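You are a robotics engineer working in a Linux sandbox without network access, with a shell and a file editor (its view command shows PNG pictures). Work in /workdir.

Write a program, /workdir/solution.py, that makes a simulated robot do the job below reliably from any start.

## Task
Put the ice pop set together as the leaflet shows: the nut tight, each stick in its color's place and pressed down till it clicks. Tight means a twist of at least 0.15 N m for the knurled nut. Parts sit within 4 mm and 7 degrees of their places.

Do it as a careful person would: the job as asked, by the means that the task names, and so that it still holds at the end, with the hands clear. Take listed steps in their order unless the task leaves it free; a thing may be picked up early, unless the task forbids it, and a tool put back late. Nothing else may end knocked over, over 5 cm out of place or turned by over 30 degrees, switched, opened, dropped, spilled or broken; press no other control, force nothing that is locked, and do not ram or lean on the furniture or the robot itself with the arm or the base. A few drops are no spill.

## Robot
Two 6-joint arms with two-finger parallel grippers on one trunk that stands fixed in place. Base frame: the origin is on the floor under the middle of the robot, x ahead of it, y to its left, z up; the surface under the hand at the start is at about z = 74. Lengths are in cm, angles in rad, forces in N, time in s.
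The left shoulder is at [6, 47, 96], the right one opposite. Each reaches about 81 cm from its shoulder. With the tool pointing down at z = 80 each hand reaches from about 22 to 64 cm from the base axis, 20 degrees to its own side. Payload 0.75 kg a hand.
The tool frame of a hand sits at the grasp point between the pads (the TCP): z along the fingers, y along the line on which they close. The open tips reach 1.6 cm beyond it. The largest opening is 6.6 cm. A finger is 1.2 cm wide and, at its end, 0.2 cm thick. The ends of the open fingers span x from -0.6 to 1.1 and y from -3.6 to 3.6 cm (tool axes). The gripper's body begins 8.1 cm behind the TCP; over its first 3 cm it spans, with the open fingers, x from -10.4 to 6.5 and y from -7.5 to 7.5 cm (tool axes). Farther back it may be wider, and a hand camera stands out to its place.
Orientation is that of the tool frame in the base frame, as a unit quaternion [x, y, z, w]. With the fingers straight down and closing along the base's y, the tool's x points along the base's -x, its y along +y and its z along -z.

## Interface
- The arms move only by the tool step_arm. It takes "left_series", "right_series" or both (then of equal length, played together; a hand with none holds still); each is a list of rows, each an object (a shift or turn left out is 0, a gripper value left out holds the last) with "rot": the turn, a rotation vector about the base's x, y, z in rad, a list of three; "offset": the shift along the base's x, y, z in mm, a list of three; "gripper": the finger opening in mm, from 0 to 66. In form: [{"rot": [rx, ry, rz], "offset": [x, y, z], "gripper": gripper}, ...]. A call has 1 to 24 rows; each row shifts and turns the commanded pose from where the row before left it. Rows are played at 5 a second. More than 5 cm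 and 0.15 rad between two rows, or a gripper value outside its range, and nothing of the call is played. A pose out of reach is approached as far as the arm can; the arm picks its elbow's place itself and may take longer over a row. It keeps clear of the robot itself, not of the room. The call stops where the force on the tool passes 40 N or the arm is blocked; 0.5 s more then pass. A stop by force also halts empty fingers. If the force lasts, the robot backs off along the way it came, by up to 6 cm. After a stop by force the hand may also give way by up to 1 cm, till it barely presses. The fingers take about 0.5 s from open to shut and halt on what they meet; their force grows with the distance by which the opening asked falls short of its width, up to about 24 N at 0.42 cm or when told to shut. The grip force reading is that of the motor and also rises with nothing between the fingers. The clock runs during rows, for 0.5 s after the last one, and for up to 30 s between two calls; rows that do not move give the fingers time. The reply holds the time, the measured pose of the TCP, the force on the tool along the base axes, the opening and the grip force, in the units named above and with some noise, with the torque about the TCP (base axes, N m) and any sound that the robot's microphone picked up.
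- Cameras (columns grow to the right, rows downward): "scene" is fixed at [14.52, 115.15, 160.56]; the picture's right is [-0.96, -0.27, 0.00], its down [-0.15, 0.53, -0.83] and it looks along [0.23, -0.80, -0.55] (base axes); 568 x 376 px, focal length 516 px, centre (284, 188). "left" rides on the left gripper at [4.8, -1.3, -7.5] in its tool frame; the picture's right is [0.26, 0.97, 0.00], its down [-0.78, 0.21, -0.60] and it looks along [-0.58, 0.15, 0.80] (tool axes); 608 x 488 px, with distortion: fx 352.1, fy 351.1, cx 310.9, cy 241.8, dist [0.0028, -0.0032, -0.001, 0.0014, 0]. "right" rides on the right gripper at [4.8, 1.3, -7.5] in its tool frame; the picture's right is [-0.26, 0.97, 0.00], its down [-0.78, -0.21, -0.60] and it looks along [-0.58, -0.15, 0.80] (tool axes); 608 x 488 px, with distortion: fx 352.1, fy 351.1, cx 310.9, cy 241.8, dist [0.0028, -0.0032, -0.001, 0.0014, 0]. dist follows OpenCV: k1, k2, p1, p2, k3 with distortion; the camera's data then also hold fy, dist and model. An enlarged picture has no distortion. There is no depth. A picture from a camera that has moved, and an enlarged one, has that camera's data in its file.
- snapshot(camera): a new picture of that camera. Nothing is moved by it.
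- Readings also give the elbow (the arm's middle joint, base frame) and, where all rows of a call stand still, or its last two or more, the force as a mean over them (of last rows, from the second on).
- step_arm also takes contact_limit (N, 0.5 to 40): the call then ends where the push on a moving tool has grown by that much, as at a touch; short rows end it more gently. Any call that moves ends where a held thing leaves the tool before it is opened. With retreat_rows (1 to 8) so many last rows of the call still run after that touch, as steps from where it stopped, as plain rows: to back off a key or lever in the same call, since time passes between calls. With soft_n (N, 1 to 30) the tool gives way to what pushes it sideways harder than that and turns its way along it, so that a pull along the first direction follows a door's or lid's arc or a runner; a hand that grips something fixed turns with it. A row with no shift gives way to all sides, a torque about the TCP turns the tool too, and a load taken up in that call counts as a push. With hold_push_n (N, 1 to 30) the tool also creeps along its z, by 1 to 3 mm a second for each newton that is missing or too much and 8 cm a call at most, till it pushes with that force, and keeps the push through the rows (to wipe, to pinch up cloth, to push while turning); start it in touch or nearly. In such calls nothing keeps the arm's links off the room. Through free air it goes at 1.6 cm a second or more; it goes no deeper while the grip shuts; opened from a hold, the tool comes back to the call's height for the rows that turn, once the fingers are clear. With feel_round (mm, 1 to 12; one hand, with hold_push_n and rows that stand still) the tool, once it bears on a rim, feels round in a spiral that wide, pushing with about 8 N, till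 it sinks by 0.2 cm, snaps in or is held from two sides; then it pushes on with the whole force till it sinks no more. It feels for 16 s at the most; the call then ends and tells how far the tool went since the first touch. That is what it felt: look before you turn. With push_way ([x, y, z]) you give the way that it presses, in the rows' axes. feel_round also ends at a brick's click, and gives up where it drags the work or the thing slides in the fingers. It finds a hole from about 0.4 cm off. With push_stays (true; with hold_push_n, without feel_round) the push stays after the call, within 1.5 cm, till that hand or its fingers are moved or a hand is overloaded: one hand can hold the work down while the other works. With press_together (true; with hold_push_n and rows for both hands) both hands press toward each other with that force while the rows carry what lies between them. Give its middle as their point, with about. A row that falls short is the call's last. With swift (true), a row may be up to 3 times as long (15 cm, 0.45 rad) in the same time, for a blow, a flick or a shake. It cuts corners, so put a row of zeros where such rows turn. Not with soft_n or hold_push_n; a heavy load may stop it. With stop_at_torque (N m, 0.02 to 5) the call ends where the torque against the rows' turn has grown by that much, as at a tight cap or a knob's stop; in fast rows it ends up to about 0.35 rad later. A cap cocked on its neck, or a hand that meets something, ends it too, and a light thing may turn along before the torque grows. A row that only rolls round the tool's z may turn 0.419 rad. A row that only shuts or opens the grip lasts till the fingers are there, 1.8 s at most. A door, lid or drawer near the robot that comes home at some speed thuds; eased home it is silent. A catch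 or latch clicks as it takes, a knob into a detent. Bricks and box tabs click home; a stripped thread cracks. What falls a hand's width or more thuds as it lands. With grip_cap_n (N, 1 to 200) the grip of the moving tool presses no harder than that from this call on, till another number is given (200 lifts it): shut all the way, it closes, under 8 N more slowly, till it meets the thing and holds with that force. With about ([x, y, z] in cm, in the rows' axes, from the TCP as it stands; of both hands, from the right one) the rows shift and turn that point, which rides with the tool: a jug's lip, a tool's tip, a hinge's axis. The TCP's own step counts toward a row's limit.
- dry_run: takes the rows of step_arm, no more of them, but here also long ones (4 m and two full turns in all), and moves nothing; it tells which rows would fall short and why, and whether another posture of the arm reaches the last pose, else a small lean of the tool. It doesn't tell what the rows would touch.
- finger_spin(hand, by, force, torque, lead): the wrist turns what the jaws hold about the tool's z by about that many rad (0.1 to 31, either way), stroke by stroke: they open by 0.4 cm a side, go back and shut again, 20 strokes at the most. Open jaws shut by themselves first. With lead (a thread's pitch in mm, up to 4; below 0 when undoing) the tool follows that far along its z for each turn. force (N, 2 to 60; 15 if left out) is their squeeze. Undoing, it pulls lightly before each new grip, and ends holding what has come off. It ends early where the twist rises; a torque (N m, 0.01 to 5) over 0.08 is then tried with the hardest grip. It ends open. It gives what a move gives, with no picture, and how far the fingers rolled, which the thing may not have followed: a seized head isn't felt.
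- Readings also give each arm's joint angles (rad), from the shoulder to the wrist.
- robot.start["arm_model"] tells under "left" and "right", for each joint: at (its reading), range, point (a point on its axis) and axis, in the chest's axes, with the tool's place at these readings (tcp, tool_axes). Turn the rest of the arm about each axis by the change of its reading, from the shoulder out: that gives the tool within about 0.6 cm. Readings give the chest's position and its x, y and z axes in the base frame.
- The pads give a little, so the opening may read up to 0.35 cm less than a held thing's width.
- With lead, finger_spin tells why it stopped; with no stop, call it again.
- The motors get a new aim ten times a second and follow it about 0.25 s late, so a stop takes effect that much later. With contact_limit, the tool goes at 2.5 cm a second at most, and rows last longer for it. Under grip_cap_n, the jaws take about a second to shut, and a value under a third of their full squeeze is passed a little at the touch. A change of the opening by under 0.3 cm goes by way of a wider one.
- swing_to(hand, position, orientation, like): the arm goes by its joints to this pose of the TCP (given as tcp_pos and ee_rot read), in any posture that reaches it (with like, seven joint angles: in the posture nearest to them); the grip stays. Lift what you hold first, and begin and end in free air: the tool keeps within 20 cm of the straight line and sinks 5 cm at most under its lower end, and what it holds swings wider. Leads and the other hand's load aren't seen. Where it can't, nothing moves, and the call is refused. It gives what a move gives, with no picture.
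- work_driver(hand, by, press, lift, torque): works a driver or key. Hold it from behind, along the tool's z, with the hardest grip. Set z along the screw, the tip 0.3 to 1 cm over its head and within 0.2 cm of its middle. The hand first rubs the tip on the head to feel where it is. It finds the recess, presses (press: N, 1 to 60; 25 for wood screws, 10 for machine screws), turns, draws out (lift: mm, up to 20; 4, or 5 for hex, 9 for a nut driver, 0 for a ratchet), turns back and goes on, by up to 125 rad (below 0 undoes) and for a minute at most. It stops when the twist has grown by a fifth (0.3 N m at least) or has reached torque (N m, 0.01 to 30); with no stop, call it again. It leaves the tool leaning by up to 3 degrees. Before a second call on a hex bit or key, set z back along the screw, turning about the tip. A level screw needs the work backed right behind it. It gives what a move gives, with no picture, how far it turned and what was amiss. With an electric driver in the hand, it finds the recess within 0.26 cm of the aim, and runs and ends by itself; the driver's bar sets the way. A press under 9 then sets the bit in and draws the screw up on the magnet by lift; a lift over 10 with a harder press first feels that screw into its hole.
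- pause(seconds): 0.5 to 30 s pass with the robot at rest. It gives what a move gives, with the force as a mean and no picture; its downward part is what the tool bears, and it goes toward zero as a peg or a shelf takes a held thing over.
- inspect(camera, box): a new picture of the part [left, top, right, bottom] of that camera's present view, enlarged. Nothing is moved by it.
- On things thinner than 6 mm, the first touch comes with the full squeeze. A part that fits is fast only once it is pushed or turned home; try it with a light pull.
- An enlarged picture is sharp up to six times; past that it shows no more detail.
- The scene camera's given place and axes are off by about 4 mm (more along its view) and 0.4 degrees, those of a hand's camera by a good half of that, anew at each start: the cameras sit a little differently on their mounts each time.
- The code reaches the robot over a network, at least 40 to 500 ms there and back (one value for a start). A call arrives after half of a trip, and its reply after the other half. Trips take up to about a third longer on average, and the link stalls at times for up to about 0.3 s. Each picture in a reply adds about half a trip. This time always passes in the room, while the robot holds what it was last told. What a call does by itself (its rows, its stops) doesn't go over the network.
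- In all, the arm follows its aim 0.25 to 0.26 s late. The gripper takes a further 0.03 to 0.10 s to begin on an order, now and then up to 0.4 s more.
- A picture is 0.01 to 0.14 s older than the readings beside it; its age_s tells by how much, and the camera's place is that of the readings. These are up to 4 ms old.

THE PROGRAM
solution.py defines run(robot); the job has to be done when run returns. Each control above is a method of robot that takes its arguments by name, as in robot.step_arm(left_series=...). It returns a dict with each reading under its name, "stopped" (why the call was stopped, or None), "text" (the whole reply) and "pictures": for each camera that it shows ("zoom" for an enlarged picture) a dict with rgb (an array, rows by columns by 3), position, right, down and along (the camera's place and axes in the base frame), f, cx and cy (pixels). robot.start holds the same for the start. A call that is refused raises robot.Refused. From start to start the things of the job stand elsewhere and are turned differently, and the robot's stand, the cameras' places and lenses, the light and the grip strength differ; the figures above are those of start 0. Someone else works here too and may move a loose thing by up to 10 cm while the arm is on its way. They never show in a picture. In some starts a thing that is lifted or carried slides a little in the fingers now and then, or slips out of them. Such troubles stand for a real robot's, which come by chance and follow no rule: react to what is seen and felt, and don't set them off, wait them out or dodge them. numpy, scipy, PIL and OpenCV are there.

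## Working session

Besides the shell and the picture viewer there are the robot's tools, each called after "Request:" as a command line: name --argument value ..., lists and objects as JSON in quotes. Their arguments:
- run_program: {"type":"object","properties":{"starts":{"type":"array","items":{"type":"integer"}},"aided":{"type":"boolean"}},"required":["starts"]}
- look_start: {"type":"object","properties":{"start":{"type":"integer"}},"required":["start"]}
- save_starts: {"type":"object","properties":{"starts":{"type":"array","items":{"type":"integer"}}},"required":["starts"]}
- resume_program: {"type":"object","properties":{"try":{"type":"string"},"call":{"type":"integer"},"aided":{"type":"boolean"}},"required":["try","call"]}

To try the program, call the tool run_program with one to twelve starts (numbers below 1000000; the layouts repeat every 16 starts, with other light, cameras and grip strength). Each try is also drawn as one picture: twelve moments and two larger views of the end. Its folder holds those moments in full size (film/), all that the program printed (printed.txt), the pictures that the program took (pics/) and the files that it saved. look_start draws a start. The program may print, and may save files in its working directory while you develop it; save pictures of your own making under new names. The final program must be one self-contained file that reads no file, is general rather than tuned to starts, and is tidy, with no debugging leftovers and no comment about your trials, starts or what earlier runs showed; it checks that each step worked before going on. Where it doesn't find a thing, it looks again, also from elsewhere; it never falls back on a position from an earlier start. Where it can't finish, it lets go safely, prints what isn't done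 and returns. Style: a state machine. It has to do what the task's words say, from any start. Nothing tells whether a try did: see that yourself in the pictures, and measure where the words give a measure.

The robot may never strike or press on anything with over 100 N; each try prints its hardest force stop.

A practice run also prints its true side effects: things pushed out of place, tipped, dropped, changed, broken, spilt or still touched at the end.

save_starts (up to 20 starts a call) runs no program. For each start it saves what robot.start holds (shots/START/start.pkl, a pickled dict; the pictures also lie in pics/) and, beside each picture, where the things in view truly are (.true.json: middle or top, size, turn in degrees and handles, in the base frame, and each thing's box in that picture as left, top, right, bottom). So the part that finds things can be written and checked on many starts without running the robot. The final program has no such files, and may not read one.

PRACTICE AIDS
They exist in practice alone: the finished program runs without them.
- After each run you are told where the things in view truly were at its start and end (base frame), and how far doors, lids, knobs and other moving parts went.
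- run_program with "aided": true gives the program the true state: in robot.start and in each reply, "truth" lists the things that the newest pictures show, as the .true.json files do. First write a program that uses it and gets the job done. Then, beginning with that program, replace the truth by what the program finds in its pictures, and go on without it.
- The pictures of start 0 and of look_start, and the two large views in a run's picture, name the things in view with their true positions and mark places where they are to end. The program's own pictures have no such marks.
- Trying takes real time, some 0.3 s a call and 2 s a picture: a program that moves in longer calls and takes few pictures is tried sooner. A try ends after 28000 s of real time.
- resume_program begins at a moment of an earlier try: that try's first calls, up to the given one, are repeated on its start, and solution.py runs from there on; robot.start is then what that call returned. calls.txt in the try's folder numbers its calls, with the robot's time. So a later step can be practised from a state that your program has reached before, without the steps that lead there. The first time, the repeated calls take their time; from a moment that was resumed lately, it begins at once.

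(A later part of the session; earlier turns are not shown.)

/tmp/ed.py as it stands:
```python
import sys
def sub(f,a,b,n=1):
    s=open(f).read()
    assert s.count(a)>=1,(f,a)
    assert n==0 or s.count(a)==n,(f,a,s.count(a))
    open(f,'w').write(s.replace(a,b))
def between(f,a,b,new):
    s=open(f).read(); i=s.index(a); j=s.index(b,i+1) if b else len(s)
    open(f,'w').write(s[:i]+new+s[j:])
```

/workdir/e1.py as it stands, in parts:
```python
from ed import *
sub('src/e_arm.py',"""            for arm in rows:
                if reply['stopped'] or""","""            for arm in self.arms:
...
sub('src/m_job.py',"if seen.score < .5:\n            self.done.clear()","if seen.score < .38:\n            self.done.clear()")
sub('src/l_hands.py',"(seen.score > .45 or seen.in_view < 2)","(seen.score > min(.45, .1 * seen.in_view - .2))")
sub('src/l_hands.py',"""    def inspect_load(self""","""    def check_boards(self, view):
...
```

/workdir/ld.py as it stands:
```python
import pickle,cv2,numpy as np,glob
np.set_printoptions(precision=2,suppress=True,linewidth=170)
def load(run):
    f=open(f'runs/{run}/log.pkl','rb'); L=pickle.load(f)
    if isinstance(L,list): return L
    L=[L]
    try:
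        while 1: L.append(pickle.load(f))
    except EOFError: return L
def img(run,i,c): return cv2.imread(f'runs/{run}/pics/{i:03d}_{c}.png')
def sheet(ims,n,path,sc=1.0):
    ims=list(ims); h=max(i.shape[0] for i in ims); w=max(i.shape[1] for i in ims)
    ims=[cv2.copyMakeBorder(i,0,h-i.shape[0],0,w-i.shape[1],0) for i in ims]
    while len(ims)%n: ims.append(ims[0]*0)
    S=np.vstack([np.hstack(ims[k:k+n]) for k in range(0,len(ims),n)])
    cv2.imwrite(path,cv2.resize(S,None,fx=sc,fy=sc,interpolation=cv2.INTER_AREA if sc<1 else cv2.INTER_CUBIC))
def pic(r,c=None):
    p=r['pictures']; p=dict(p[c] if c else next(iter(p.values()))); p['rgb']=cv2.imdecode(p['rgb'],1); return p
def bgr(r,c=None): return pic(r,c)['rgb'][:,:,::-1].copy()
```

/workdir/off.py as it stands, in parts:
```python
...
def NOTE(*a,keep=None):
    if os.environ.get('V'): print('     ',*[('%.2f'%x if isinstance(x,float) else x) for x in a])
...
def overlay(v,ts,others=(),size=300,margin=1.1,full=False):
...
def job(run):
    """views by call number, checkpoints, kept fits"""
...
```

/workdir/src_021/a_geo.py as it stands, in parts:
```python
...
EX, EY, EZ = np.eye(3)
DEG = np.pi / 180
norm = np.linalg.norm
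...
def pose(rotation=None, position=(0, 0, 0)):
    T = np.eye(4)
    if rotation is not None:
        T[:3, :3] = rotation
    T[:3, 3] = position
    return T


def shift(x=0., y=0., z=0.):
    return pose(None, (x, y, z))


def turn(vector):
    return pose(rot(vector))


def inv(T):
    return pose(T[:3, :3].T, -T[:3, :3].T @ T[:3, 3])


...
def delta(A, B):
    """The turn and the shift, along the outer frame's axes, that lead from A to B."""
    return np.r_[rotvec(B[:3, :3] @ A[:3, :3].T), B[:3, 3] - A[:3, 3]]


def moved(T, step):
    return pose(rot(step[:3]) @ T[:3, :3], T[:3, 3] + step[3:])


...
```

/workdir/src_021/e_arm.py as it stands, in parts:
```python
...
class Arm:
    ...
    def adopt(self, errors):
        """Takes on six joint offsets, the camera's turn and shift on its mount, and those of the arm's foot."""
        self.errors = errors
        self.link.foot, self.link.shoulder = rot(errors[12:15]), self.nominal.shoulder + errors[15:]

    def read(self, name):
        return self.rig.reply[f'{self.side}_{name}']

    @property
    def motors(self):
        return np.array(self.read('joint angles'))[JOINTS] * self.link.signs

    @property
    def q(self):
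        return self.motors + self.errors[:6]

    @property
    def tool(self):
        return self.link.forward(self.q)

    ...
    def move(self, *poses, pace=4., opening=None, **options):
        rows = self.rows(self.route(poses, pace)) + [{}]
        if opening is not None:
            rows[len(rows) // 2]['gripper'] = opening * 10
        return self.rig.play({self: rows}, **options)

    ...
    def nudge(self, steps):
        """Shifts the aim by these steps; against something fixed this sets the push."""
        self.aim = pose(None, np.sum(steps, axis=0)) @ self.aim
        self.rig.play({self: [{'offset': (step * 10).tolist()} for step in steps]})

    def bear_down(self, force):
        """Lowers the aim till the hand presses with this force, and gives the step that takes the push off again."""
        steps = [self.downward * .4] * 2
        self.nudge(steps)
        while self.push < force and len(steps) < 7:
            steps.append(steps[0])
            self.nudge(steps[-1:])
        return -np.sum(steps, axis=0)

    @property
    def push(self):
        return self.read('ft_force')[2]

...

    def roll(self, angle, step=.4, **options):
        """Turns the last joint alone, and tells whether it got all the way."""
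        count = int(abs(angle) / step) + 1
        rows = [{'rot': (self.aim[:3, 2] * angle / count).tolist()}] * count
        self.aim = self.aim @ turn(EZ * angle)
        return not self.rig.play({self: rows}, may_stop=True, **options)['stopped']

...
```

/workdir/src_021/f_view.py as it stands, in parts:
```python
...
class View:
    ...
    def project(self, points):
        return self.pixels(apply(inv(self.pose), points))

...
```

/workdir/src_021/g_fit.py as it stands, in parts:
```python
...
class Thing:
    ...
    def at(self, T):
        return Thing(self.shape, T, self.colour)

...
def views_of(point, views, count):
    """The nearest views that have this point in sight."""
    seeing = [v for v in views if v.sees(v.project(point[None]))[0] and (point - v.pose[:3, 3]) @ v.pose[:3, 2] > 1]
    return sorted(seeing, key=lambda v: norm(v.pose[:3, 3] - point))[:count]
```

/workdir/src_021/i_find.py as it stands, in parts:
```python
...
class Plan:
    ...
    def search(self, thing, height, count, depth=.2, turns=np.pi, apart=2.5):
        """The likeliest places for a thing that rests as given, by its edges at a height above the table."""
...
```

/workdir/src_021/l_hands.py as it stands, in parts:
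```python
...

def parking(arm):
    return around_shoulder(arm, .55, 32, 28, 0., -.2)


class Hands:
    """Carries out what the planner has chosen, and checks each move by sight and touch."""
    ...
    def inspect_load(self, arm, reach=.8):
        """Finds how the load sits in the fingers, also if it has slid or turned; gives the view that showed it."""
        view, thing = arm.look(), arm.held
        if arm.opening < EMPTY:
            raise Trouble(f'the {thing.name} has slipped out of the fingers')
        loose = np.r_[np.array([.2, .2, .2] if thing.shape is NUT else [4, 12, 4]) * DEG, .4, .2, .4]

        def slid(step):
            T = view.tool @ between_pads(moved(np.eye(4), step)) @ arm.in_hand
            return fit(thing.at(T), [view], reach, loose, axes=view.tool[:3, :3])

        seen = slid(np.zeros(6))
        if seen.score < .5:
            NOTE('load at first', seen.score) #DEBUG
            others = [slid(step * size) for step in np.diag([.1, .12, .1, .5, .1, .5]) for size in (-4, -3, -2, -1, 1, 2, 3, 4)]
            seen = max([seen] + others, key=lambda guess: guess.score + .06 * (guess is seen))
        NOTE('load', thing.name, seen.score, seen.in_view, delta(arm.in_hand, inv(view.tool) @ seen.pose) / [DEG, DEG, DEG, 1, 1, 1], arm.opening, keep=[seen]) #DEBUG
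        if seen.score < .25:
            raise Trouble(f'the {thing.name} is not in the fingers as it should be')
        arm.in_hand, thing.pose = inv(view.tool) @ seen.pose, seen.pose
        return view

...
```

```bash
cd /workdir && export OMP_NUM_THREADS=1 && cat t31.py; python t31.py 022_start31 546 558 | cut -c1-260
```

```text
from off import *
run=sys.argv[1]; a,b=int(sys.argv[2]),int(sys.argv[3])
g,V,P,K=job(run)
ims=[]
for i in range(a,b+1):
    n,k,r=g.log[i]
    g.reply.update(r)
    for arm in g.arms:
        if f'{arm.side}_series' in k or k.get('camera')==arm.side: print(i,n,arm.side,arm.tool[:3,3],'z',arm.tool[:3,2],'x',arm.tool[:3,0],arm.read('ft_force'),arm.read('moment'),arm.opening,r.get('stopped'),[l for l in r['text'].splitlines() if 'heard' in l])
    if n=='snapshot': ims.append(bgr(r))
if ims: sheet(ims,min(3,len(ims)),'v/a.png')
546 step_arm right [ 36.93 -19.21  82.91] z [-0.13 -0.41 -0.9 ] x [-0.27 -0.86  0.43] [0.6, 0.5, 1.8] [-0.09, 0.03, -0.02] 2.52 None []
547 snapshot right [ 36.93 -19.21  82.91] z [-0.13 -0.41 -0.9 ] x [-0.27 -0.86  0.43] [0.6, 0.5, 1.8] [-0.09, 0.03, -0.02] 2.52 None []
548 step_arm right [ 36.53 -20.35  80.54] z [-0.13 -0.41 -0.9 ] x [-0.27 -0.86  0.43] [0.9, 0.9, 1.3] [-0.04, 0.12, -0.03] 2.52 None []
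549 step_arm right [ 36.38 -21.4   78.37] z [-0.13 -0.42 -0.9 ] x [-0.27 -0.86  0.43] [1.3, 1.0, 1.9] [-0.07, 0.07, 0.0] 2.52 None []
550 step_arm right [ 36.31 -21.31  78.35] z [-0.13 -0.41 -0.9 ] x [-0.27 -0.86  0.43] [0.7, -0.8, 1.8] [-0.13, 0.06, 0.04] 2.52 None []
551 step_arm right [ 36.23 -21.34  78.25] z [-0.13 -0.41 -0.9 ] x [-0.27 -0.86  0.44] [-0.5, 0.6, 1.0] [-0.09, 0.02, 0.03] 0.22 None []
552 step_arm right [ 36.09 -21.28  81.51] z [-0.14 -0.42 -0.9 ] x [-0.27 -0.86  0.44] [0.3, 0.0, -2.8] [0.07, -0.1, 0.07] 0.22 None []
553 snapshot right [ 36.09 -21.28  81.51] z [-0.14 -0.42 -0.9 ] x [-0.27 -0.86  0.44] [0.3, 0.0, -2.8] [0.07, -0.1, 0.07] 0.22 None []
554 step_arm right [ 36.9  -19.49  89.52] z [-0.09 -0.32 -0.94] x [-0.22 -0.92  0.34] [-0.3, -1.2, -0.2] [0.09, -0.03, 0.02] 0.0 stopped in row 9 (right hand): the held thing left the tool; the commanded pose is now the measured one ['heard: thud']
555 step_arm left [39.7  55.75 93.49] z [ 0.02  0.05 -1.  ] x [-0.29 -0.95 -0.05] [-2.0, -0.1, -0.6] [0.05, -0.08, 0.02] 2.9 None []
556 step_arm left [39.67 55.37 98.16] z [ 0.01  0.04 -1.  ] x [-0.3  -0.95 -0.04] [0.1, -0.5, -3.0] [0.01, -0.08, 0.04] 2.9 None []
557 step_arm left [39.73 55.35 98.21] z [ 0.02  0.04 -1.  ] x [-0.3  -0.95 -0.04] [0.4, 0.0, -2.2] [0.0, -0.01, 0.01] 2.9 None []
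```

View /workdir/v/a.png

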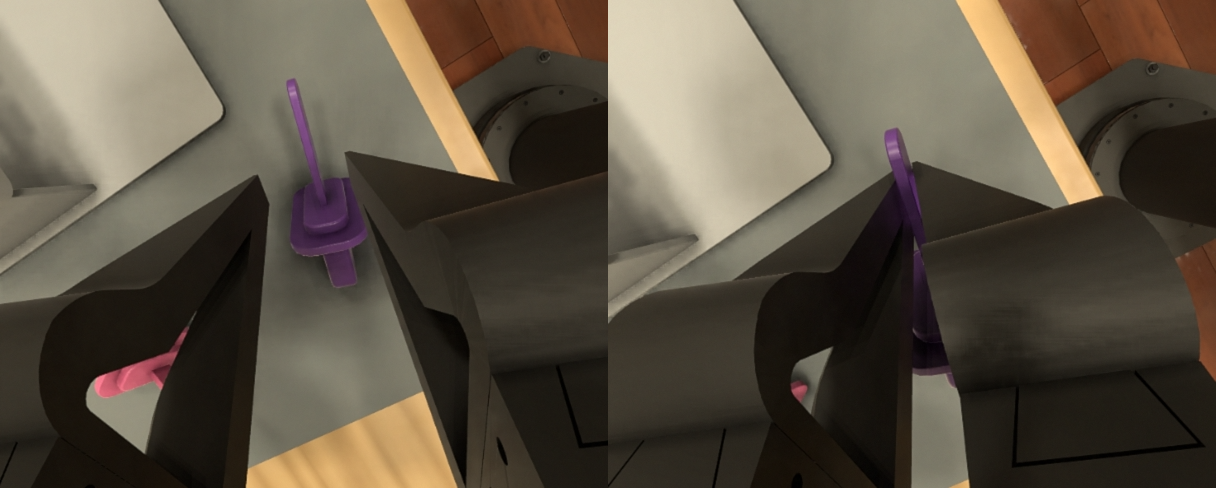

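```bash
cd /workdir && export OMP_NUM_THREADS=1 && cat > t48.py <<'EOF'
from off import *
run=sys.argv[1]; a,b=int(sys.argv[2]),int(sys.argv[3]); p=np.array(eval(sys.argv[4]),float); n=int(sys.argv[5]) if len(sys.argv)>5 else 6
g,V,P,K=job(run)
vs=views_of(p,[V[i] for i in V.calls if a<=i<=b],n)
sheet([cv2.circle(v.rgb[:,:,::-1].copy(),tuple(v.project(p).astype(int)),4,(0,255,0)) for v in vs],3,'v/a.png')
EOF
python t48.py 022_start31 560 647 "[30,-19,74]"
```

```text
(no output)
```

View /workdir/v/a.png

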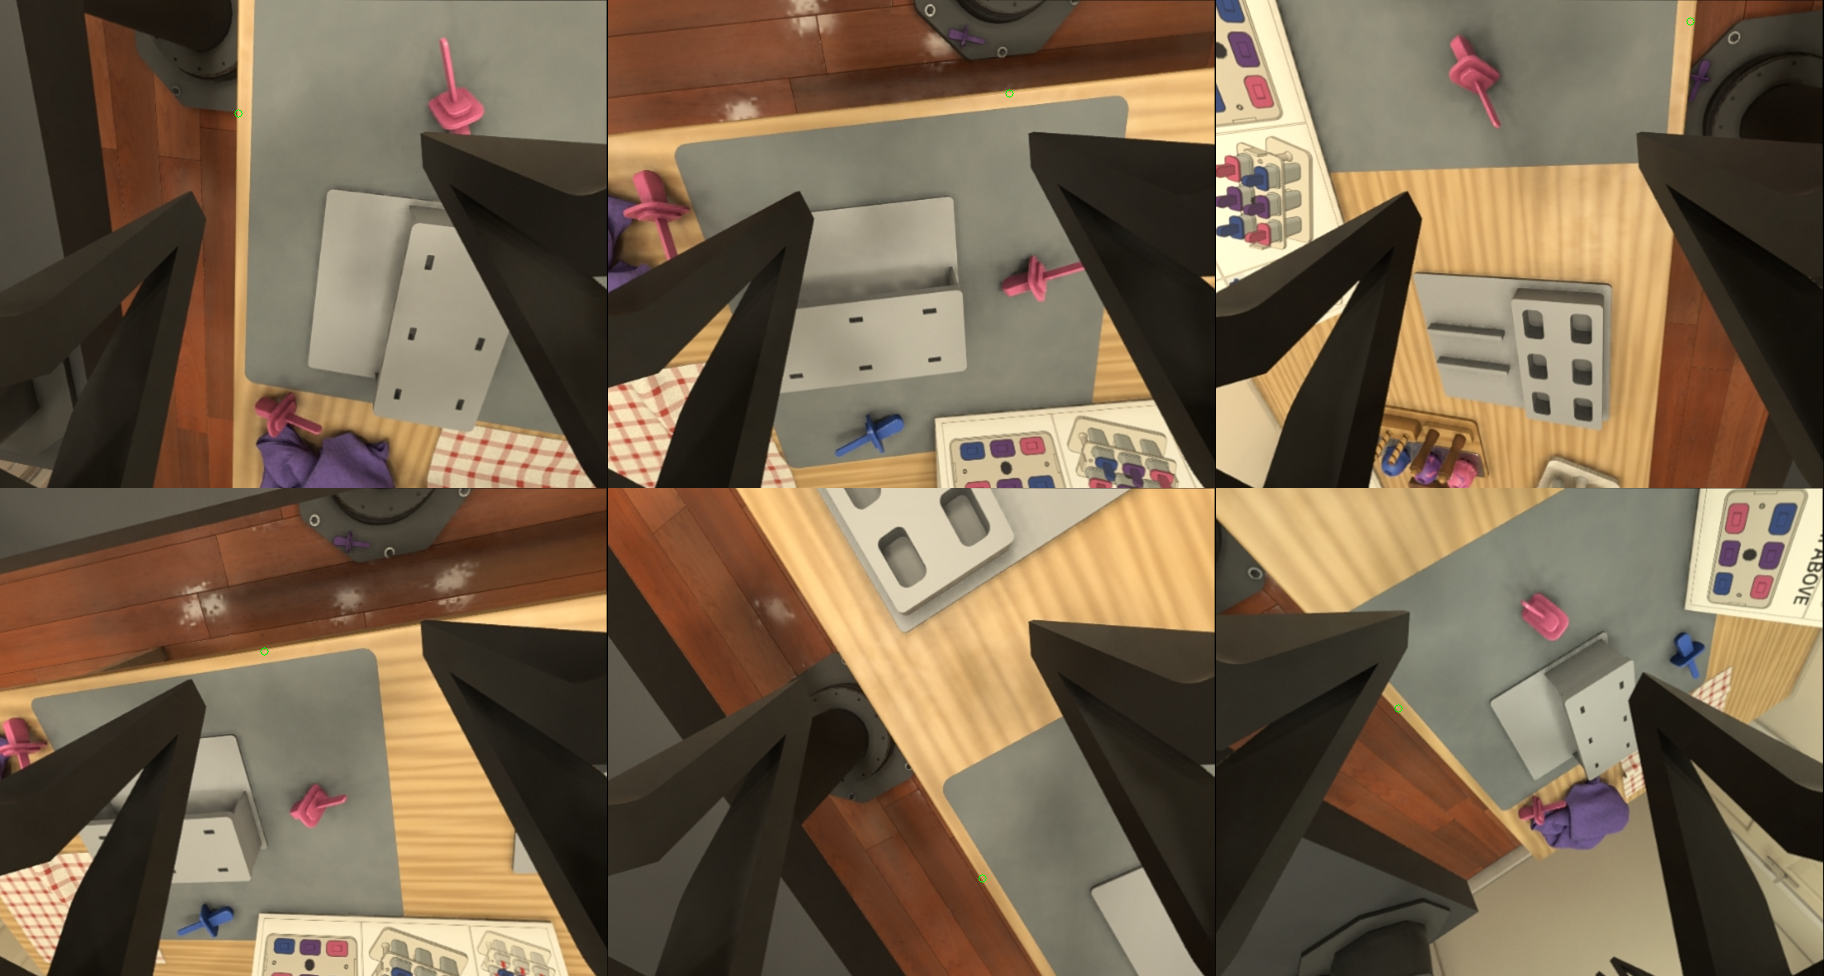

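```bash
cd /workdir && export OMP_NUM_THREADS=1 && grep -B8 -A7 "does not see" runs/022_start22/trace.txt | cut -c1-150; cat > t49.py <<'EOF'
from off import *
ims=[]
for a in sys.argv[1:]:
    run,cs=a.split(':'); g,V,P,K=job(run)
    for c in map(int,cs.split(',')):
        ts=[t[0] for j,w,t in K if j==c]
        ims.append(overlay(V[c],ts,full=1) if ts else V[c].rgb[:,:,::-1].copy())
sheet(ims,min(3,len(ims)),'v/a.png')
EOF
c=$(grep -B8 "does not see" runs/022_start22/trace.txt | grep -E "load stick|meet" | sed 's/^\[\([0-9]*\)\].*/\1/' | paste -sd,); python t49.py 022_start31:656,659,661 022_start22:$c
```

```text
[518] STATE STICKS clock 891.00 cpu 129.74 MB 424
[518] seize stick blue [ 44.82 -45.29  76.75] right rim 0.83 tilt 25.56 then 40.00 cost 1.53 [0.  0.  3.5]
[520] locate stick blue 0.66 26.67 [ 0.05  0.01  0.11 -0.04  0.03 -0.  ]
[523] grip stick rim 0.83 0.76 [ 0.1  -0.14  0.3  -0.13 -0.03  0.1 ]
[525] load stick 0.61 20.12 [ 0.62 -0.84 -0.14 -0.02  0.01 -0.06] 0.76
[528] load at first 0.49
[528] load stick 0.56 18.62 [  1.08 -25.62  -0.84  -0.11  -0.07  -0.09] 0.76
[531] meet 0.25 [ 0.46 -1.43 -1.63 -0.01  0.11 -0.11]
[531] TROUBLE the left hand does not see the stick
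[531] STATE RECOVER clock 919.20 cpu 132.66 MB 424
[538] load stick 0.63 19.83 [  0.87 -20.08   0.06   0.15   0.09   0.06] 0.76
[541] sink stick 0.90 [0.08 0.26 0.83]
[542] sink stick -0.15 [0.09 0.19 0.36]
[549] again stick 0.26 [-3.87 -9.62 -8.54  0.71  0.42 -0.03]
[549] TROUBLE the stick did not stay where it was put
[549] STATE RECOVER clock 956.70 cpu 134.57 MB 424
```

View /workdir/v/a.png

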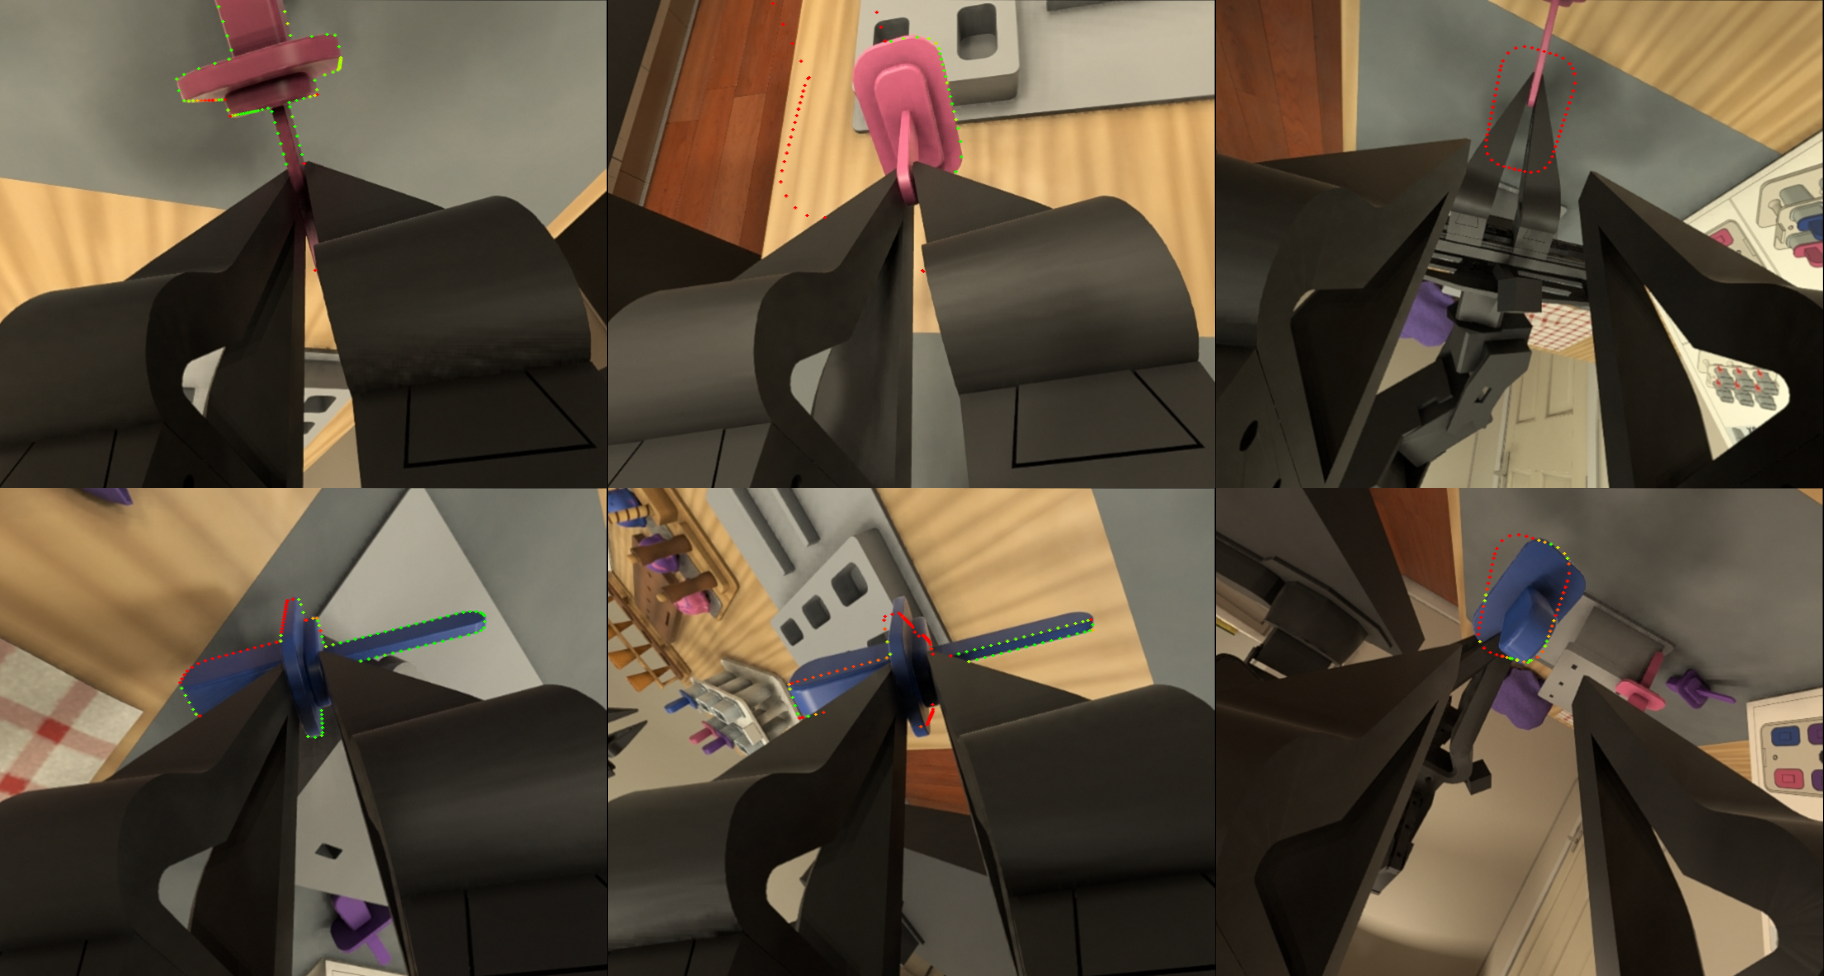

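```bash
cd /workdir && for f in runs/019*/trace.txt runs/02*/trace.txt; do grep -A1 "load at first" $f | grep -v "^--" | paste - - | tr -d '[]' | awk -v f=$(echo $f | cut -d/ -f2) '{r=sqrt($11^2+$12^2+$13^2); d=sqrt($14^2+$15^2+$16^2); printf "%s %s %s first %s then %s iv %d rot %d shift %.1f\n", f,$1,$8,$5,$9,$10,r,d}'; done | awk '$7-$5>.03' ; for f in runs/019*/trace.txt runs/02*/trace.txt; do grep -c "load at first" $f; done | paste -sd' '; grep -B5 -A1 "cannot reach" runs/022_start25/trace.txt runs/022_start34/trace.txt -h | cut -c1-150;  grep -B3 "fingers missed" runs/022_start30/trace.txt | cut -c1-150; grep -A40 "fingers missed" runs/022_start30/trace.txt | tail -40 | grep -m1 -A3 seize
```

```text
019_start10 537 stick first 0.44 then 0.56 iv 3 rot 7 shift 0.5
019_start10 814 stick first 0.40 then 0.63 iv 3 rot 11 shift 0.5
019_start10 828 stick first 0.29 then 0.77 iv 7 rot 30 shift 1.7
019_start10 933 stick first 0.43 then 0.50 iv 5 rot 13 shift 0.9
019_start14 806 stick first 0.49 then 0.56 iv 3 rot 5 shift 0.2
019_start14 931 stick first 0.48 then 0.62 iv 4 rot 7 shift 0.6
019_start15 539 stick first 0.42 then 0.62 iv 3 rot 16 shift 1.0
019_start15 632 stick first 0.48 then 0.54 iv 2 rot 6 shift 0.1
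019_start6 443 stick first 0.46 then 0.70 iv 4 rot 14 shift 0.5
019_start9 605 stick first 0.42 then 0.65 iv 3 rot 10 shift 0.4
019_start9 640 stick first 0.37 then 0.43 iv 1 rot 2 shift 0.4
019_start9 643 stick first 0.00 then 0.50 iv 2 rot 4 shift 0.1
019_start9 702 stick first 0.46 then 0.57 iv 2 rot 6 shift 0.2
020_start16 93 stand first 0.15 then 0.51 iv 38 rot 12 shift 1.0
020_start18 737 stick first 0.28 then 0.62 iv 15 rot 26 shift 1.0
020_start18 801 stick first 0.40 then 0.50 iv 1 rot 3 shift 0.3
020_start18 804 stick first 0.49 then 0.55 iv 1 rot 9 shift 0.3
020_start21 571 stick first 0.49 then 0.58 iv 3 rot 6 shift 0.1
020_start23 507 stick first 0.43 then 0.62 iv 4 rot 14 shift 0.4
020_start23 591 stick first 0.33 then 0.44 iv 3 rot 4 shift 0.1
020_start29 538 stick first 0.47 then 0.59 iv 5 rot 6 shift 0.4
022_start19 176 frame first 0.28 then 0.76 iv 61 rot 0 shift 0.8
022_start19 365 mold first 0.45 then 0.63 iv 31 rot 2 shift 1.4
022_start19 599 stick first 0.48 then 0.63 iv 17 rot 18 shift 1.2
022_start22 528 stick first 0.49 then 0.56 iv 18 rot 25 shift 0.2
022_start25 703 stick first 0.45 then 0.51 iv 2 rot 3 shift 0.5
022_start25 731 stick first 0.43 then 0.51 iv 1 rot 2 shift 0.3
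022_start25 769 stick first 0.46 then 0.54 iv 3 rot 6 shift 0.1
022_start27 121 frame first 0.30 then 0.74 iv 60 rot 0 shift 0.5
022_start30 867 stick first 0.45 then 0.58 iv 1 rot 10 shift 0.1
022_start30 869 stick first 0.47 then 0.60 iv 2 rot 0 shift 0.2
022_start30 941 stick first 0.48 then 0.65 iv 4 rot 18 shift 0.5
022_start31 124 stand first 0.43 then 0.67 iv 25 rot 14 shift 1.2
022_start31 491 stick first 0.44 then 0.66 iv 4 rot 14 shift 0.5
022_start31 659 stick first 0.17 then 0.31 iv 9 rot 29 shift 1.6
022_start31 679 stick first 0.07 then 0.22 iv 9 rot 1 shift 2.0
022_start31 781 stick first 0.49 then 0.58 iv 3 rot 3 shift 0.5
022_start31 871 stick first 0.18 then 0.68 iv 3 rot 25 shift 1.5
0 4 1 2 2 0 1 7 1 3 0 2 3 0 0 1 0 3 1 4 0 3 5 8 0
[509] load mold 0.77 30.45 [ 1.42 -5.51  1.3  -0.45 -0.27 -0.89] 4.46
[509] locate frame 0.56 6.74 [ 0.08 -0.1  -0.15  0.05 -0.02  0.03]
[511] sink mold 4.50 [0.66 0.27 5.62]
[513] load mold 0.78 32.71 [  1.08 -10.12   0.37  -0.76  -0.21  -1.09] 4.54
[513] locate frame 0.54 6.33 [ 0.06 -0.18 -0.06  0.02  0.01  0.04]
[513] TROUBLE the left arm cannot reach that pose
[513] STATE RECOVER clock 915.90 cpu 135.78 MB 424
--
[219] locate frame 0.74 80.73 [ 0.11 -0.05 -0.    0.05  0.05  0.  ]
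[219] STATE FRAME clock 463.60 cpu 105.54 MB 422
[219] STATE NUT clock 463.60 cpu 105.56 MB 422
[219] seize nut [ 62.83 -10.72  74.71] right side 2.30 tilt 24.81 then 24.81 cost 26.25 [0.  0.  3.5]
[222] locate nut 0.57 11.37 [-0.04  0.02  3.22 -0.06  0.14 -0.  ]
[224] TROUBLE the right arm cannot reach that pose
[224] STATE RECOVER clock 491.90 cpu 120.66 MB 422
[416] seize mold [73.72 27.   78.41] left neck 4.50 tilt 40.00 then 40.00 cost 3.25 [0.  0.  3.5]
[418] locate mold 0.69 42.67 [-0.06 -0.13 -0.21  0.18 -0.1  -0.08]
[422] grip mold neck 4.50 5.17 [ 0.    0.16 -0.07 -0.02 -0.05 -0.15]
[423] TROUBLE the fingers missed the mold
--
[509] seize mold [73.72 26.94 78.4 ] left neck 4.50 tilt 39.82 then 40.00 cost 3.25 [0.  0.  3.5]
[511] locate mold 0.71 42.98 [-0.07 -0.15  0.11  0.21 -0.13 -0.07]
[520] grip mold neck 4.50 5.17 [-0.12  0.23  0.34  0.01  0.25 -0.21]
[521] TROUBLE the fingers missed the mold
--
[606] seize mold [73.91 27.17 78.36] left neck 4.50 tilt 39.93 then 40.00 cost 3.26 [0.  0.  3.5]
[608] locate mold 0.72 42.84 [-0.07 -0.14  0.08  0.21 -0.11 -0.07]
[614] grip mold neck 4.50 5.19 [ 0.08  0.5  -0.14 -0.02 -0.04 -0.12]
[615] TROUBLE the fingers missed the mold
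--
[702] locate mold 0.70 43.90 [-0.04 -0.12  0.08  0.22 -0.11 -0.09]
[709] settle off [0.18 0.18 0.43]
[710] grip mold neck 4.50 5.21 [ 0.15 -0.33  0.12 -0.2  -0.19 -0.48]
[711] TROUBLE the fingers missed the mold
[796] seize mold [73.83 27.05 78.38] left neck 4.50 tilt 39.43 then 40.00 cost 3.28 [0.  0.  3.5]
[798] locate mold 0.69 43.61 [-0.07 -0.18  0.63  0.23 -0.16 -0.04]
[803] settle off [-0.23 -0.21 -0.18]
[804] grip mold neck 4.50 4.48 [-0.01 -0.95  0.11  0.28  0.21  0.14]
```

```bash
cd /workdir && export OMP_NUM_THREADS=1 && python - <<'EOF'
from ed import *
between('src/l_hands.py',"        if seen.score < .5:\n","        NOTE('load', thing","""        NOTE('load at first', seen.score) if seen.score < .5 else 0 #DEBUG
        for steps, doubtful, in_view in ((SLIDES, .5, 0), (SWINGS, .42, 6)):
            if seen.score < doubtful:
                better = [guess for guess in map(slid, steps) if guess.score > seen.score + .1 and guess.in_view > in_view]
                seen = max(better, key=lambda guess: guess.score, default=seen)
""")
sub('src/l_hands.py','''

def parking''','''# How a load may have moved in the fingers, a little or a lot: turns about and shifts along the tool's axes.
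SLIDES = [step * size for step in np.diag([.1, .12, .1, .5, .1, .5]) for size in (-4, -3, -2, -1, 1, 2, 3, 4)]
SWINGS = [np.array([0, angle, 0, x, 0, z]) for angle in np.linspace(-1.6, 1.6, 15) for x in (-1, 0, 1) for z in (-1, 0, 1, 2)]


def parking''')
EOF
cat > t50.py <<'EOF'
from off import *
import re
for run in sys.argv[1:]:
    g,V,P,K=job(run)
    tr=open(f'runs/{run}/trace.txt').read()
    for m in re.finditer(r'\[(\d+)\] load at first ([\d.]+)',tr):
        c=int(m[1]); loads=[(j,t[0]) for j,w,t in K if w=='load']
        cur=[t for j,t in loads if j==c][0]
        v=V[c]; arm=v.arm
        d=np.array(re.search(rf'\[{c}\] load \w+ [\d.]+ [\d.]+ \[(.*?)\]',tr)[1].split(),float)*[DEG,DEG,DEG,1,1,1]
        old=inv(v.tool)@cur.pose; prior=moved(old,-d)
        arm.held,arm.in_hand,arm.look=cur.at(cur.pose),prior,(lambda: v)
        out=[]
        import off; off.NOTE=lambda *a,keep=None: out.append(a)
        t0=time.time()
        try: Hands(g,None).inspect_load(arm)
        except Trouble as e: pass
        a=out[-1]; e=delta(old,arm.in_hand)
        if norm(e[:3])>5*DEG: print(run,c,cur.name,m[2],'now %.2f iv %.0f'%(a[2],a[3]),np.round(a[4],1),'vs old %.0f'%(norm(e[:3])/DEG),'%.1fs'%(time.time()-t0))
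EOF
python t50.py 022_start31 022_start22 022_start30 022_start25 020_start18 020_start23 019_start10 019_start9
```

```text
022_start31 491 stick 0.44 now 0.76 iv 5 [ 0.6 17.   0.1  0.6 -0.   1.1] vs old 12 0.3s
022_start31 659 stick 0.17 now 0.80 iv 12 [  0.9 -81.7  -1.1  -2.4  -0.    4.2] vs old 111 1.5s
022_start31 668 stick 0.33 now 0.79 iv 12 [   0.3 -102.8    1.6   -1.9    0.2    5.4] vs old 105 1.5s
022_start31 679 stick 0.07 now 0.33 iv 6 [-0.5 34.6 -0.5 -2.9 -0.   0.5] vs old 33 1.4s
022_start31 781 stick 0.49 now 0.59 iv 3 [ 9.4  3.3 -1.1  0.2 -0.2  0.3] vs old 8 0.3s
022_start22 528 stick 0.49 now 0.48 iv 20 [ 0.6 -1.6  0.4  0.1 -0.1 -0. ] vs old 24 0.4s
022_start30 941 stick 0.48 now 0.51 iv 5 [-0.   0.7  0.8  0.  -0.1  0.1] vs old 18 0.0s
022_start25 703 stick 0.45 now 0.54 iv 2 [ 6.   4.3 -1.5  0.1 -0.1  0.2] vs old 6 0.3s
022_start25 769 stick 0.46 now 0.44 iv 4 [ 0.5  0.2 -1.   0.  -0.   0. ] vs old 5 0.3s
020_start18 801 stick 0.40 now 0.52 iv 2 [10.1  2.  -2.2  0.1 -0.2  0. ] vs old 9 0.3s
020_start18 804 stick 0.49 now 0.49 iv 2 [ 0.7 -0.6 -0.7  0.  -0.   0. ] vs old 9 0.3s
020_start23 507 stick 0.43 now 0.60 iv 4 [ 3.8 10.9  0.9  0.4  0.  -0. ] vs old 8 0.0s
019_start10 933 stick 0.43 now 0.63 iv 4 [ 6.4  9.7 -1.5  0.4  0.   0.1] vs old 14 0.3s
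```

```bash
cd /workdir && export OMP_NUM_THREADS=1 && cat > t51.py <<'EOF'
import pickle,sys,numpy as np
for run in sys.argv[1:]:
    P,K=pickle.load(open(f'runs/{run}/points.pkl','rb')); last=None; out=[]
    for c in sorted(P):
        T=[T for n,T,_ in P[c]['things'] if n=='stand'][0]; h=np.degrees(np.arctan2(T[1,0],T[0,0]))
        if last is None or np.linalg.norm(T[:2,3]-last[0])>.6 or abs(h-last[1])>4: out.append('%s@%d %.1f,%.1f,%.0f'%(P[c]['state'],c,*T[:2,3],h))
        last=(T[:2,3],h)
    print(run,' | '.join(out))
EOF
python t51.py 022_start{19,22,25,26,27,30,31,34}; grep -h -E "stroke|tighten" runs/022_start19/trace.txt runs/022_start22/trace.txt | cut -c1-200; echo; for s in 19 22 25 26 27 30 31 34; do awk '/STATE STICKS/{f=1} f&&/peck/{printf " |"} f&&/press/{printf " %s",substr($3,1,1)} END{print ""}' runs/022_start$s/trace.txt; done
```

```text
022_start19 STAND@84 50.4,1.6,11 | FRAME@158 33.6,74.1,-90 | TIGHTEN@303 32.4,72.4,-85
022_start22 STAND@84 47.7,-3.9,89 | FRAME@108 40.9,62.1,-90 | TIGHTEN@247 40.0,61.5,-113
022_start25 STAND@84 51.2,-6.6,90 | FRAME@154 42.5,63.3,-90 | TIGHTEN@317 41.8,62.7,-92 | MOLDS@357 41.4,62.7,-82
022_start26 STAND@84 46.6,-1.2,91 | FRAME@105 39.4,68.0,90 | TIGHTEN@245 37.8,67.4,90 | MOLDS@276 38.1,67.6,102
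022_start27 STAND@84 47.2,5.9,90 | FRAME@106 36.5,74.2,90 | TIGHTEN@235 35.9,73.5,89
022_start30 STAND@84 57.7,0.4,90 | FRAME@132 45.5,63.4,-90 | TIGHTEN@281 44.5,63.2,-91
022_start31 STAND@84 55.8,-2.1,175 | FRAME@135 44.3,56.0,90 | TIGHTEN@287 43.2,55.5,65 | MOLDS@329 42.9,55.6,73
022_start34 STAND@84 52.3,5.9,169 | FRAME@106 41.0,62.1,90 | FRAME@195 44.7,68.3,91 | TIGHTEN@436 43.6,67.3,89
[238] stroke True 2.69 [0.11 0.01 1.82] [0.4, -1.2, 5.9] 0.02
[249] stroke True 2.68 [ 0.03 -0.1   1.84] [-0.6, 0.6, 2.8] 0.05
[258] stroke True 2.68 [ 0.02 -0.08  1.87] [-1.0, -0.6, 7.5] 0.02
[269] stroke True 2.67 [-0.04 -0.03  1.8 ] [0.1, 0.7, 2.0] 0.07
[281] stroke True 2.69 [-0.06 -0.11  1.78] [-0.6, -1.0, 2.2] 0.04
[291] stroke True 2.67 [0.12 0.28 1.77] [3.3, 2.1, 6.0] 0.07
[301] stroke False -2.48 [0.13 0.07 2.09] [0.0, -0.9, -0.2] -0.06
[328] tighten [0.   0.18 0.22 0.19 0.2  0.2  0.23 0.26 0.25 0.33 0.3  0.33 0.36 0.39] [-2.2, -3.4, 13.0]
[187] stroke True 2.69 [-0.04  0.01  1.85] [-2.1, 0.0, 14.8] 0.04
[196] stroke True 2.69 [0.03 0.08 1.89] [-0.9, -0.3, 10.8] 0.02
[205] stroke True 2.68 [-0.08  0.04  2.04] [0.7, 1.8, 4.3] 0.06
[215] stroke True 2.68 [-0.   -0.    1.94] [3.4, 1.8, 4.9] 0.01
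[225] stroke True 2.68 [-0.04 -0.06  1.76] [1.4, -1.1, 6.9] 0.06
[237] stroke True 2.67 [ 0.35 -0.02  1.93] [2.0, -0.1, 0.4] 0.11
[245] stroke False -2.42 [ 0.23 -0.08  1.86] [4.3, 1.2, 1.8] -0.03
[282] tighten [0.   0.09 0.14 0.12 0.13 0.07 0.23 0.24 0.33 0.3  0.3  0.29 0.34 0.32 0.25 0.24 0.26 0.25 0.28 0.29 0.26 0.23 0.25 0.34 0.33 0.35 0.49] [-5.4, -3.3, 14.6]

 | T | T | T | T | T | T
 | T | T | T | T | T | T
 | T | T | T | T | T | T
 | T | T | T | F T | F T | T
 | T | T | T | T | T | T
 | T | T | T | T | T | T
 | T | T | F T | T | T
 | T | T | T | T | T | T
```

```bash
cd /workdir && export OMP_NUM_THREADS=1 && cat > t52.py <<'EOF'
from off import *
run=sys.argv[1]; a,b=int(sys.argv[2]),int(sys.argv[3])
g,V,P,K=job(run); arm=g.left
for i in range(b+1):
    n,k,r=g.log[i]; g.reply.update(r)
    if i>=a and 'left_series' in k:
        s=k['left_series']; off=sum(np.array(x.get('offset',[0,0,0])) for x in s)/10; ro=sum(np.array(x.get('rot',[0,0,0])) for x in s)
        print(i,'cmd',np.round(off,1),'%.2f'%ro[2],'->',arm.tool[:3,3],'q6 %.2f'%arm.q[5],arm.read('ft_force'),'tw %.2f'%arm.twist,arm.opening,'STOP' if r.get('stopped') else '')
EOF
python t52.py 022_start26 212 276; awk -F'[][]' '$2>=212 && $2<=300' runs/022_start26/trace.txt | grep "locate frame"
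```

```text
212 cmd [0. 0. 0.] 5.40 -> [38.55 67.41 83.75] q6 -2.69 [-1.5, -1.3, -0.7] tw 0.01 3.54 
214 cmd [-0.3  0.1 -0. ] 0.03 -> [38.38 67.57 83.75] q6 -2.72 [-2.0, -0.3, 0.6] tw -0.03 3.54 
215 cmd [ 0.  -0.2 -0. ] -0.03 -> [38.33 67.51 83.76] q6 -2.70 [-1.0, -0.4, -2.2] tw 0.02 3.54 
216 cmd [0. 0. 0.] 0.00 -> [38.4 67.5 83.8] q6 -2.69 [-0.8, -0.7, -0.8] tw 0.01 2.18 
217 cmd [-0.2 -0.1 -0.8] 0.00 -> [38.45 67.57 83.75] q6 -2.69 [-2.0, -0.6, 8.6] tw 0.07 2.19 
218 cmd [-0.1 -0.1 -0.4] 0.00 -> [38.46 67.58 83.74] q6 -2.69 [-2.9, -2.0, 16.8] tw 0.05 2.18 
219 cmd [0. 0. 0.] -5.40 -> [38.43 67.59 83.62] q6 2.68 [-0.5, 0.7, 10.5] tw 0.01 2.14 
220 cmd [0.3 0.2 1.2] 0.00 -> [38.17 67.43 83.73] q6 2.70 [-2.2, -1.2, 0.0] tw 0.00 2.14 
221 cmd [0. 0. 0.] 0.00 -> [38.31 67.52 83.94] q6 2.70 [-3.4, -0.7, 0.3] tw -0.02 3.54 
222 cmd [0. 0. 0.] 5.40 -> [38.34 67.51 84.03] q6 -2.69 [-2.4, -1.7, 0.1] tw 0.01 3.54 
224 cmd [-0.3 -0.1 -0.3] 0.03 -> [38.25 67.53 83.66] q6 -2.71 [2.8, 1.9, -0.1] tw -0.05 3.54 
225 cmd [-0.2 -0.3  0.1] -0.02 -> [37.97 67.35 83.38] q6 -2.70 [3.7, 2.4, 0.7] tw 0.05 3.56 
226 cmd [-0.1 -0.2  0.4] 0.00 -> [37.76 66.99 83.55] q6 -2.70 [1.4, 0.7, -2.6] tw -0.01 3.54 
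227 cmd [0.4 0.7 0.5] 0.00 -> [37.94 67.37 83.76] q6 -2.70 [-0.7, -1.1, -2.4] tw 0.04 3.54 
228 cmd [0. 0. 0.] 0.00 -> [37.95 67.47 83.88] q6 -2.69 [-1.0, -1.8, 0.0] tw 0.03 2.23 
229 cmd [-0.2 -0.1 -0.8] 0.00 -> [38.27 67.63 83.88] q6 -2.69 [1.0, 0.2, 0.3] tw 0.03 2.23 
230 cmd [-0.1 -0.1 -0.4] 0.00 -> [38.3  67.74 83.77] q6 -2.70 [0.8, 1.1, 6.9] tw 0.06 2.22 
231 cmd [-0.1 -0.1 -0.4] 0.00 -> [38.35 67.77 83.77] q6 -2.70 [0.3, -0.7, 13.1] tw 0.00 2.2 
232 cmd [0. 0. 0.] -5.39 -> [38.31 67.64 83.53] q6 2.68 [2.0, 1.9, 3.2] tw 0.05 2.14 
233 cmd [0.3 0.2 1.6] 0.00 -> [37.94 67.47 83.87] q6 2.69 [-1.3, -1.1, 0.1] tw -0.03 2.14 
234 cmd [0. 0. 0.] 0.00 -> [38.02 67.43 83.94] q6 2.70 [0.2, -1.0, -2.2] tw -0.01 3.51 
235 cmd [0. 0. 0.] 5.39 -> [38.11 67.53 84.1 ] q6 -2.69 [0.8, 1.0, -1.9] tw -0.00 3.51 
237 cmd [-0.5 -0.3 -0.6] 0.02 -> [37.96 67.43 83.86] q6 -2.72 [3.4, 1.1, 0.2] tw -0.00 3.51 
238 cmd [-0.1 -0.  -0.1] -0.02 -> [37.93 67.33 83.81] q6 -2.70 [3.3, 2.7, -0.7] tw -0.02 3.51 
239 cmd [-0.1  0.1 -0. ] -0.00 -> [37.73 67.43 83.7 ] q6 -2.70 [3.0, 1.0, -0.8] tw 0.04 3.51 
240 cmd [0.4 0.  0.3] 0.00 -> [37.71 67.42 83.74] q6 -2.70 [-0.7, -0.1, -1.6] tw -0.08 3.51 
241 cmd [0. 0. 0.] 0.00 -> [37.86 67.37 83.79] q6 -2.70 [0.7, 0.3, 0.4] tw -0.00 2.23 
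242 cmd [-0.2 -0.1 -0.8] 0.00 -> [37.96 67.44 83.7 ] q6 -2.70 [-0.9, -0.8, 9.6] tw -0.00 2.23 
243 cmd [0. 0. 0.] -5.40 -> [38.11 67.62 83.67] q6 2.13 [1.9, 0.7, -0.3] tw -0.00 2.24 STOP
244 cmd [0. 0. 0.] 0.00 -> [38.1  67.58 83.67] q6 2.09 [-0.4, -0.9, -0.4] tw -0.00 3.4 
245 cmd [-0.  -0.   5.8] 0.05 -> [37.91 67.42 88.37] q6 2.05 [0.7, 0.2, -2.4] tw -0.03 3.4 
247 cmd [-0.  -0.1 -0.3] 0.04 -> [37.9  67.41 88.5 ] q6 2.01 [-0.2, -0.7, -1.9] tw -0.00 3.4 
249 cmd [ 0.3  0.4 -1.1] 2.83 -> [38.08 67.61 87.83] q6 -0.82 [-2.6, -0.7, 0.7] tw 0.03 3.4 
250 cmd [-0.4 -0.2 -1.4] 0.18 -> [38.16 67.66 86.75] q6 -1.00 [1.0, 0.4, 1.8] tw 0.00 3.4 
252 cmd [ 0.  -0.1 -3. ] -0.01 -> [38.17 67.6  83.7 ] q6 -1.00 [0.7, 1.7, 2.2] tw 0.01 3.4 
253 cmd [0. 0. 0.] 0.00 -> [38.14 67.6  83.71] q6 -1.00 [0.1, 2.1, 10.7] tw 0.03 2.25 
254 cmd [-0.2 -0.1 -0.8] 0.00 -> [38.08 67.64 83.57] q6 -1.01 [-1.4, -0.4, 17.4] tw 0.15 2.21 
255 cmd [0. 0. 0.] -0.07 -> [38.08 67.6  83.5 ] q6 -0.96 [-4.4, -3.9, 14.6] tw 0.39 2.2 
256 cmd [0. 0. 0.] -0.03 -> [38.11 67.55 83.5 ] q6 -0.92 [-3.8, -3.0, 15.1] tw 0.31 2.22 
257 cmd [0. 0. 0.] -0.03 -> [38.12 67.53 83.5 ] q6 -0.91 [-1.4, -2.5, 13.7] tw 0.36 2.22 
258 cmd [0. 0. 0.] -0.03 -> [38.1  67.52 83.42] q6 -0.86 [-3.5, -3.7, 13.9] tw 0.32 2.27 
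259 cmd [0. 0. 0.] -0.03 -> [38.05 67.45 83.38] q6 -0.83 [-2.1, -2.3, 15.0] tw 0.30 2.26 
260 cmd [0. 0. 0.] -0.03 -> [38.06 67.5  83.38] q6 -0.81 [-5.2, -5.2, 13.7] tw 0.35 2.27 
261 cmd [0. 0. 0.] -0.03 -> [38.08 67.47 83.38] q6 -0.78 [-1.7, -2.9, 16.5] tw 0.26 2.27 
262 cmd [0. 0. 0.] -0.03 -> [38.03 67.41 83.33] q6 -0.74 [-2.3, -3.0, 17.7] tw 0.29 2.27 
263 cmd [0. 0. 0.] -0.03 -> [38.05 67.37 83.33] q6 -0.72 [-4.8, -4.1, 15.8] tw 0.30 2.27 
264 cmd [0. 0. 0.] -0.03 -> [37.99 67.32 83.28] q6 -0.68 [-2.4, -3.3, 17.4] tw 0.20 2.3 
265 cmd [0. 0. 0.] -0.03 -> [38.01 67.34 83.36] q6 -0.65 [-3.6, -5.0, 18.8] tw 0.22 2.29 
266 cmd [0. 0. 0.] -0.03 -> [38.01 67.34 83.36] q6 -0.62 [-4.2, -5.5, 19.0] tw 0.24 2.26 
267 cmd [0. 0. 0.] -0.03 -> [37.99 67.29 83.36] q6 -0.59 [-5.0, -3.5, 18.5] tw 0.23 2.26 
268 cmd [0. 0. 0.] -0.03 -> [37.99 67.29 83.36] q6 -0.56 [-6.3, -5.4, 16.6] tw 0.26 2.26 
269 cmd [0. 0. 0.] -0.03 -> [37.95 67.36 83.36] q6 -0.53 [-4.7, -5.0, 17.3] tw 0.28 2.26 
270 cmd [0. 0. 0.] -0.03 -> [37.95 67.36 83.36] q6 -0.50 [-2.5, -3.9, 16.7] tw 0.29 2.26 
271 cmd [0. 0. 0.] -0.03 -> [37.96 67.34 83.36] q6 -0.47 [-5.4, -3.8, 16.8] tw 0.35 2.26 
272 cmd [0. 0. 0.] -0.03 -> [37.96 67.34 83.36] q6 -0.44 [-5.6, -5.8, 15.4] tw 0.36 2.26 
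273 cmd [0. 0. 0.] 0.03 -> [37.96 67.34 83.36] q6 -0.43 [-5.7, -4.2, 14.0] tw -0.03 2.26 
274 cmd [0.2 0.1 0.8] 0.00 -> [37.93 67.33 83.42] q6 -0.44 [-1.9, -3.1, 0.5] tw -0.13 2.26 
275 cmd [0. 0. 0.] 0.00 -> [37.83 67.35 83.41] q6 -0.45 [-4.0, -2.7, 0.5] tw 0.00 3.41 
276 cmd [0.2 0.1 6.2] -0.00 -> [37.83 67.27 88.34] q6 -0.45 [-0.4, 0.6, -2.9] tw 0.01 3.41 
[213] locate frame 0.75 44.48 [-0.13 -0.13  1.03 -0.36 -0.19 -0.03]
[223] locate frame 0.74 48.58 [-0.12 -0.03 -0.46 -0.36 -0.16  0.01]
[236] locate frame 0.73 48.51 [-0.11 -0.06 -0.26 -0.16  0.1   0.  ]
[246] locate frame 0.17 71.56 [ 0.07 -0.02  1.78  0.22 -0.4   0.  ]
[246] locate frame 0.76 68.17 [ 0.05 -0.01 11.97  0.28  0.21 -0.01]
[251] locate frame 0.75 63.11 [ 0.14 -0.06 -0.   -0.04 -0.02 -0.01]
[287] locate frame 0.75 41.94 [ 0.04 -0.07  0.27  0.06  0.02 -0.01]
```

```bash
cd /workdir && export OMP_NUM_THREADS=1 && python - <<'EOF'
from ed import *
between('src/e_arm.py','    def bear_down(','    @property\n    def push','''    def bear_down(self, force):
        """Lowers the aim till the hand presses with this force."""
        self.move(pose(None, self.downward * .5) @ self.tool, pace=.4)
        for _ in range(6):
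            if self.push > force:
                break
            self.nudge([self.downward * .3])

    def ease_off(self):
        self.move(self.tool)

''')
sub('src/e_arm.py','''    def roll(self, angle, step=.4, **options):
        """Turns the last joint alone, and tells whether it got all the way."""
        count = int(abs(angle) / step) + 1
        rows = [{'rot': (self.aim[:3, 2] * angle / count).tolist()}] * count
        self.aim = self.aim @ turn(EZ * angle)
''','''    def roll(self, angle, sinking=0., **options):
        """Turns the last joint while the aim sinks, and tells whether it got all the way."""
        count = int(abs(angle) / .4) + 1
        rows = [{'rot': (self.aim[:3, 2] * angle / count).tolist(), 'offset': [0, 0, -sinking * 10 / count]}] * count
        self.aim = shift(z=-sinking) @ self.aim @ turn(EZ * angle)
''')
EOF
grep -n "def between" -A6 ed.py
```

```text
7:def between(f,a,b,new):
8-    s=open(f).read(); i=s.index(a); j=s.index(b,i+1) if b else len(s)
9-    open(f,'w').write(s[:i]+new+s[j:])
```

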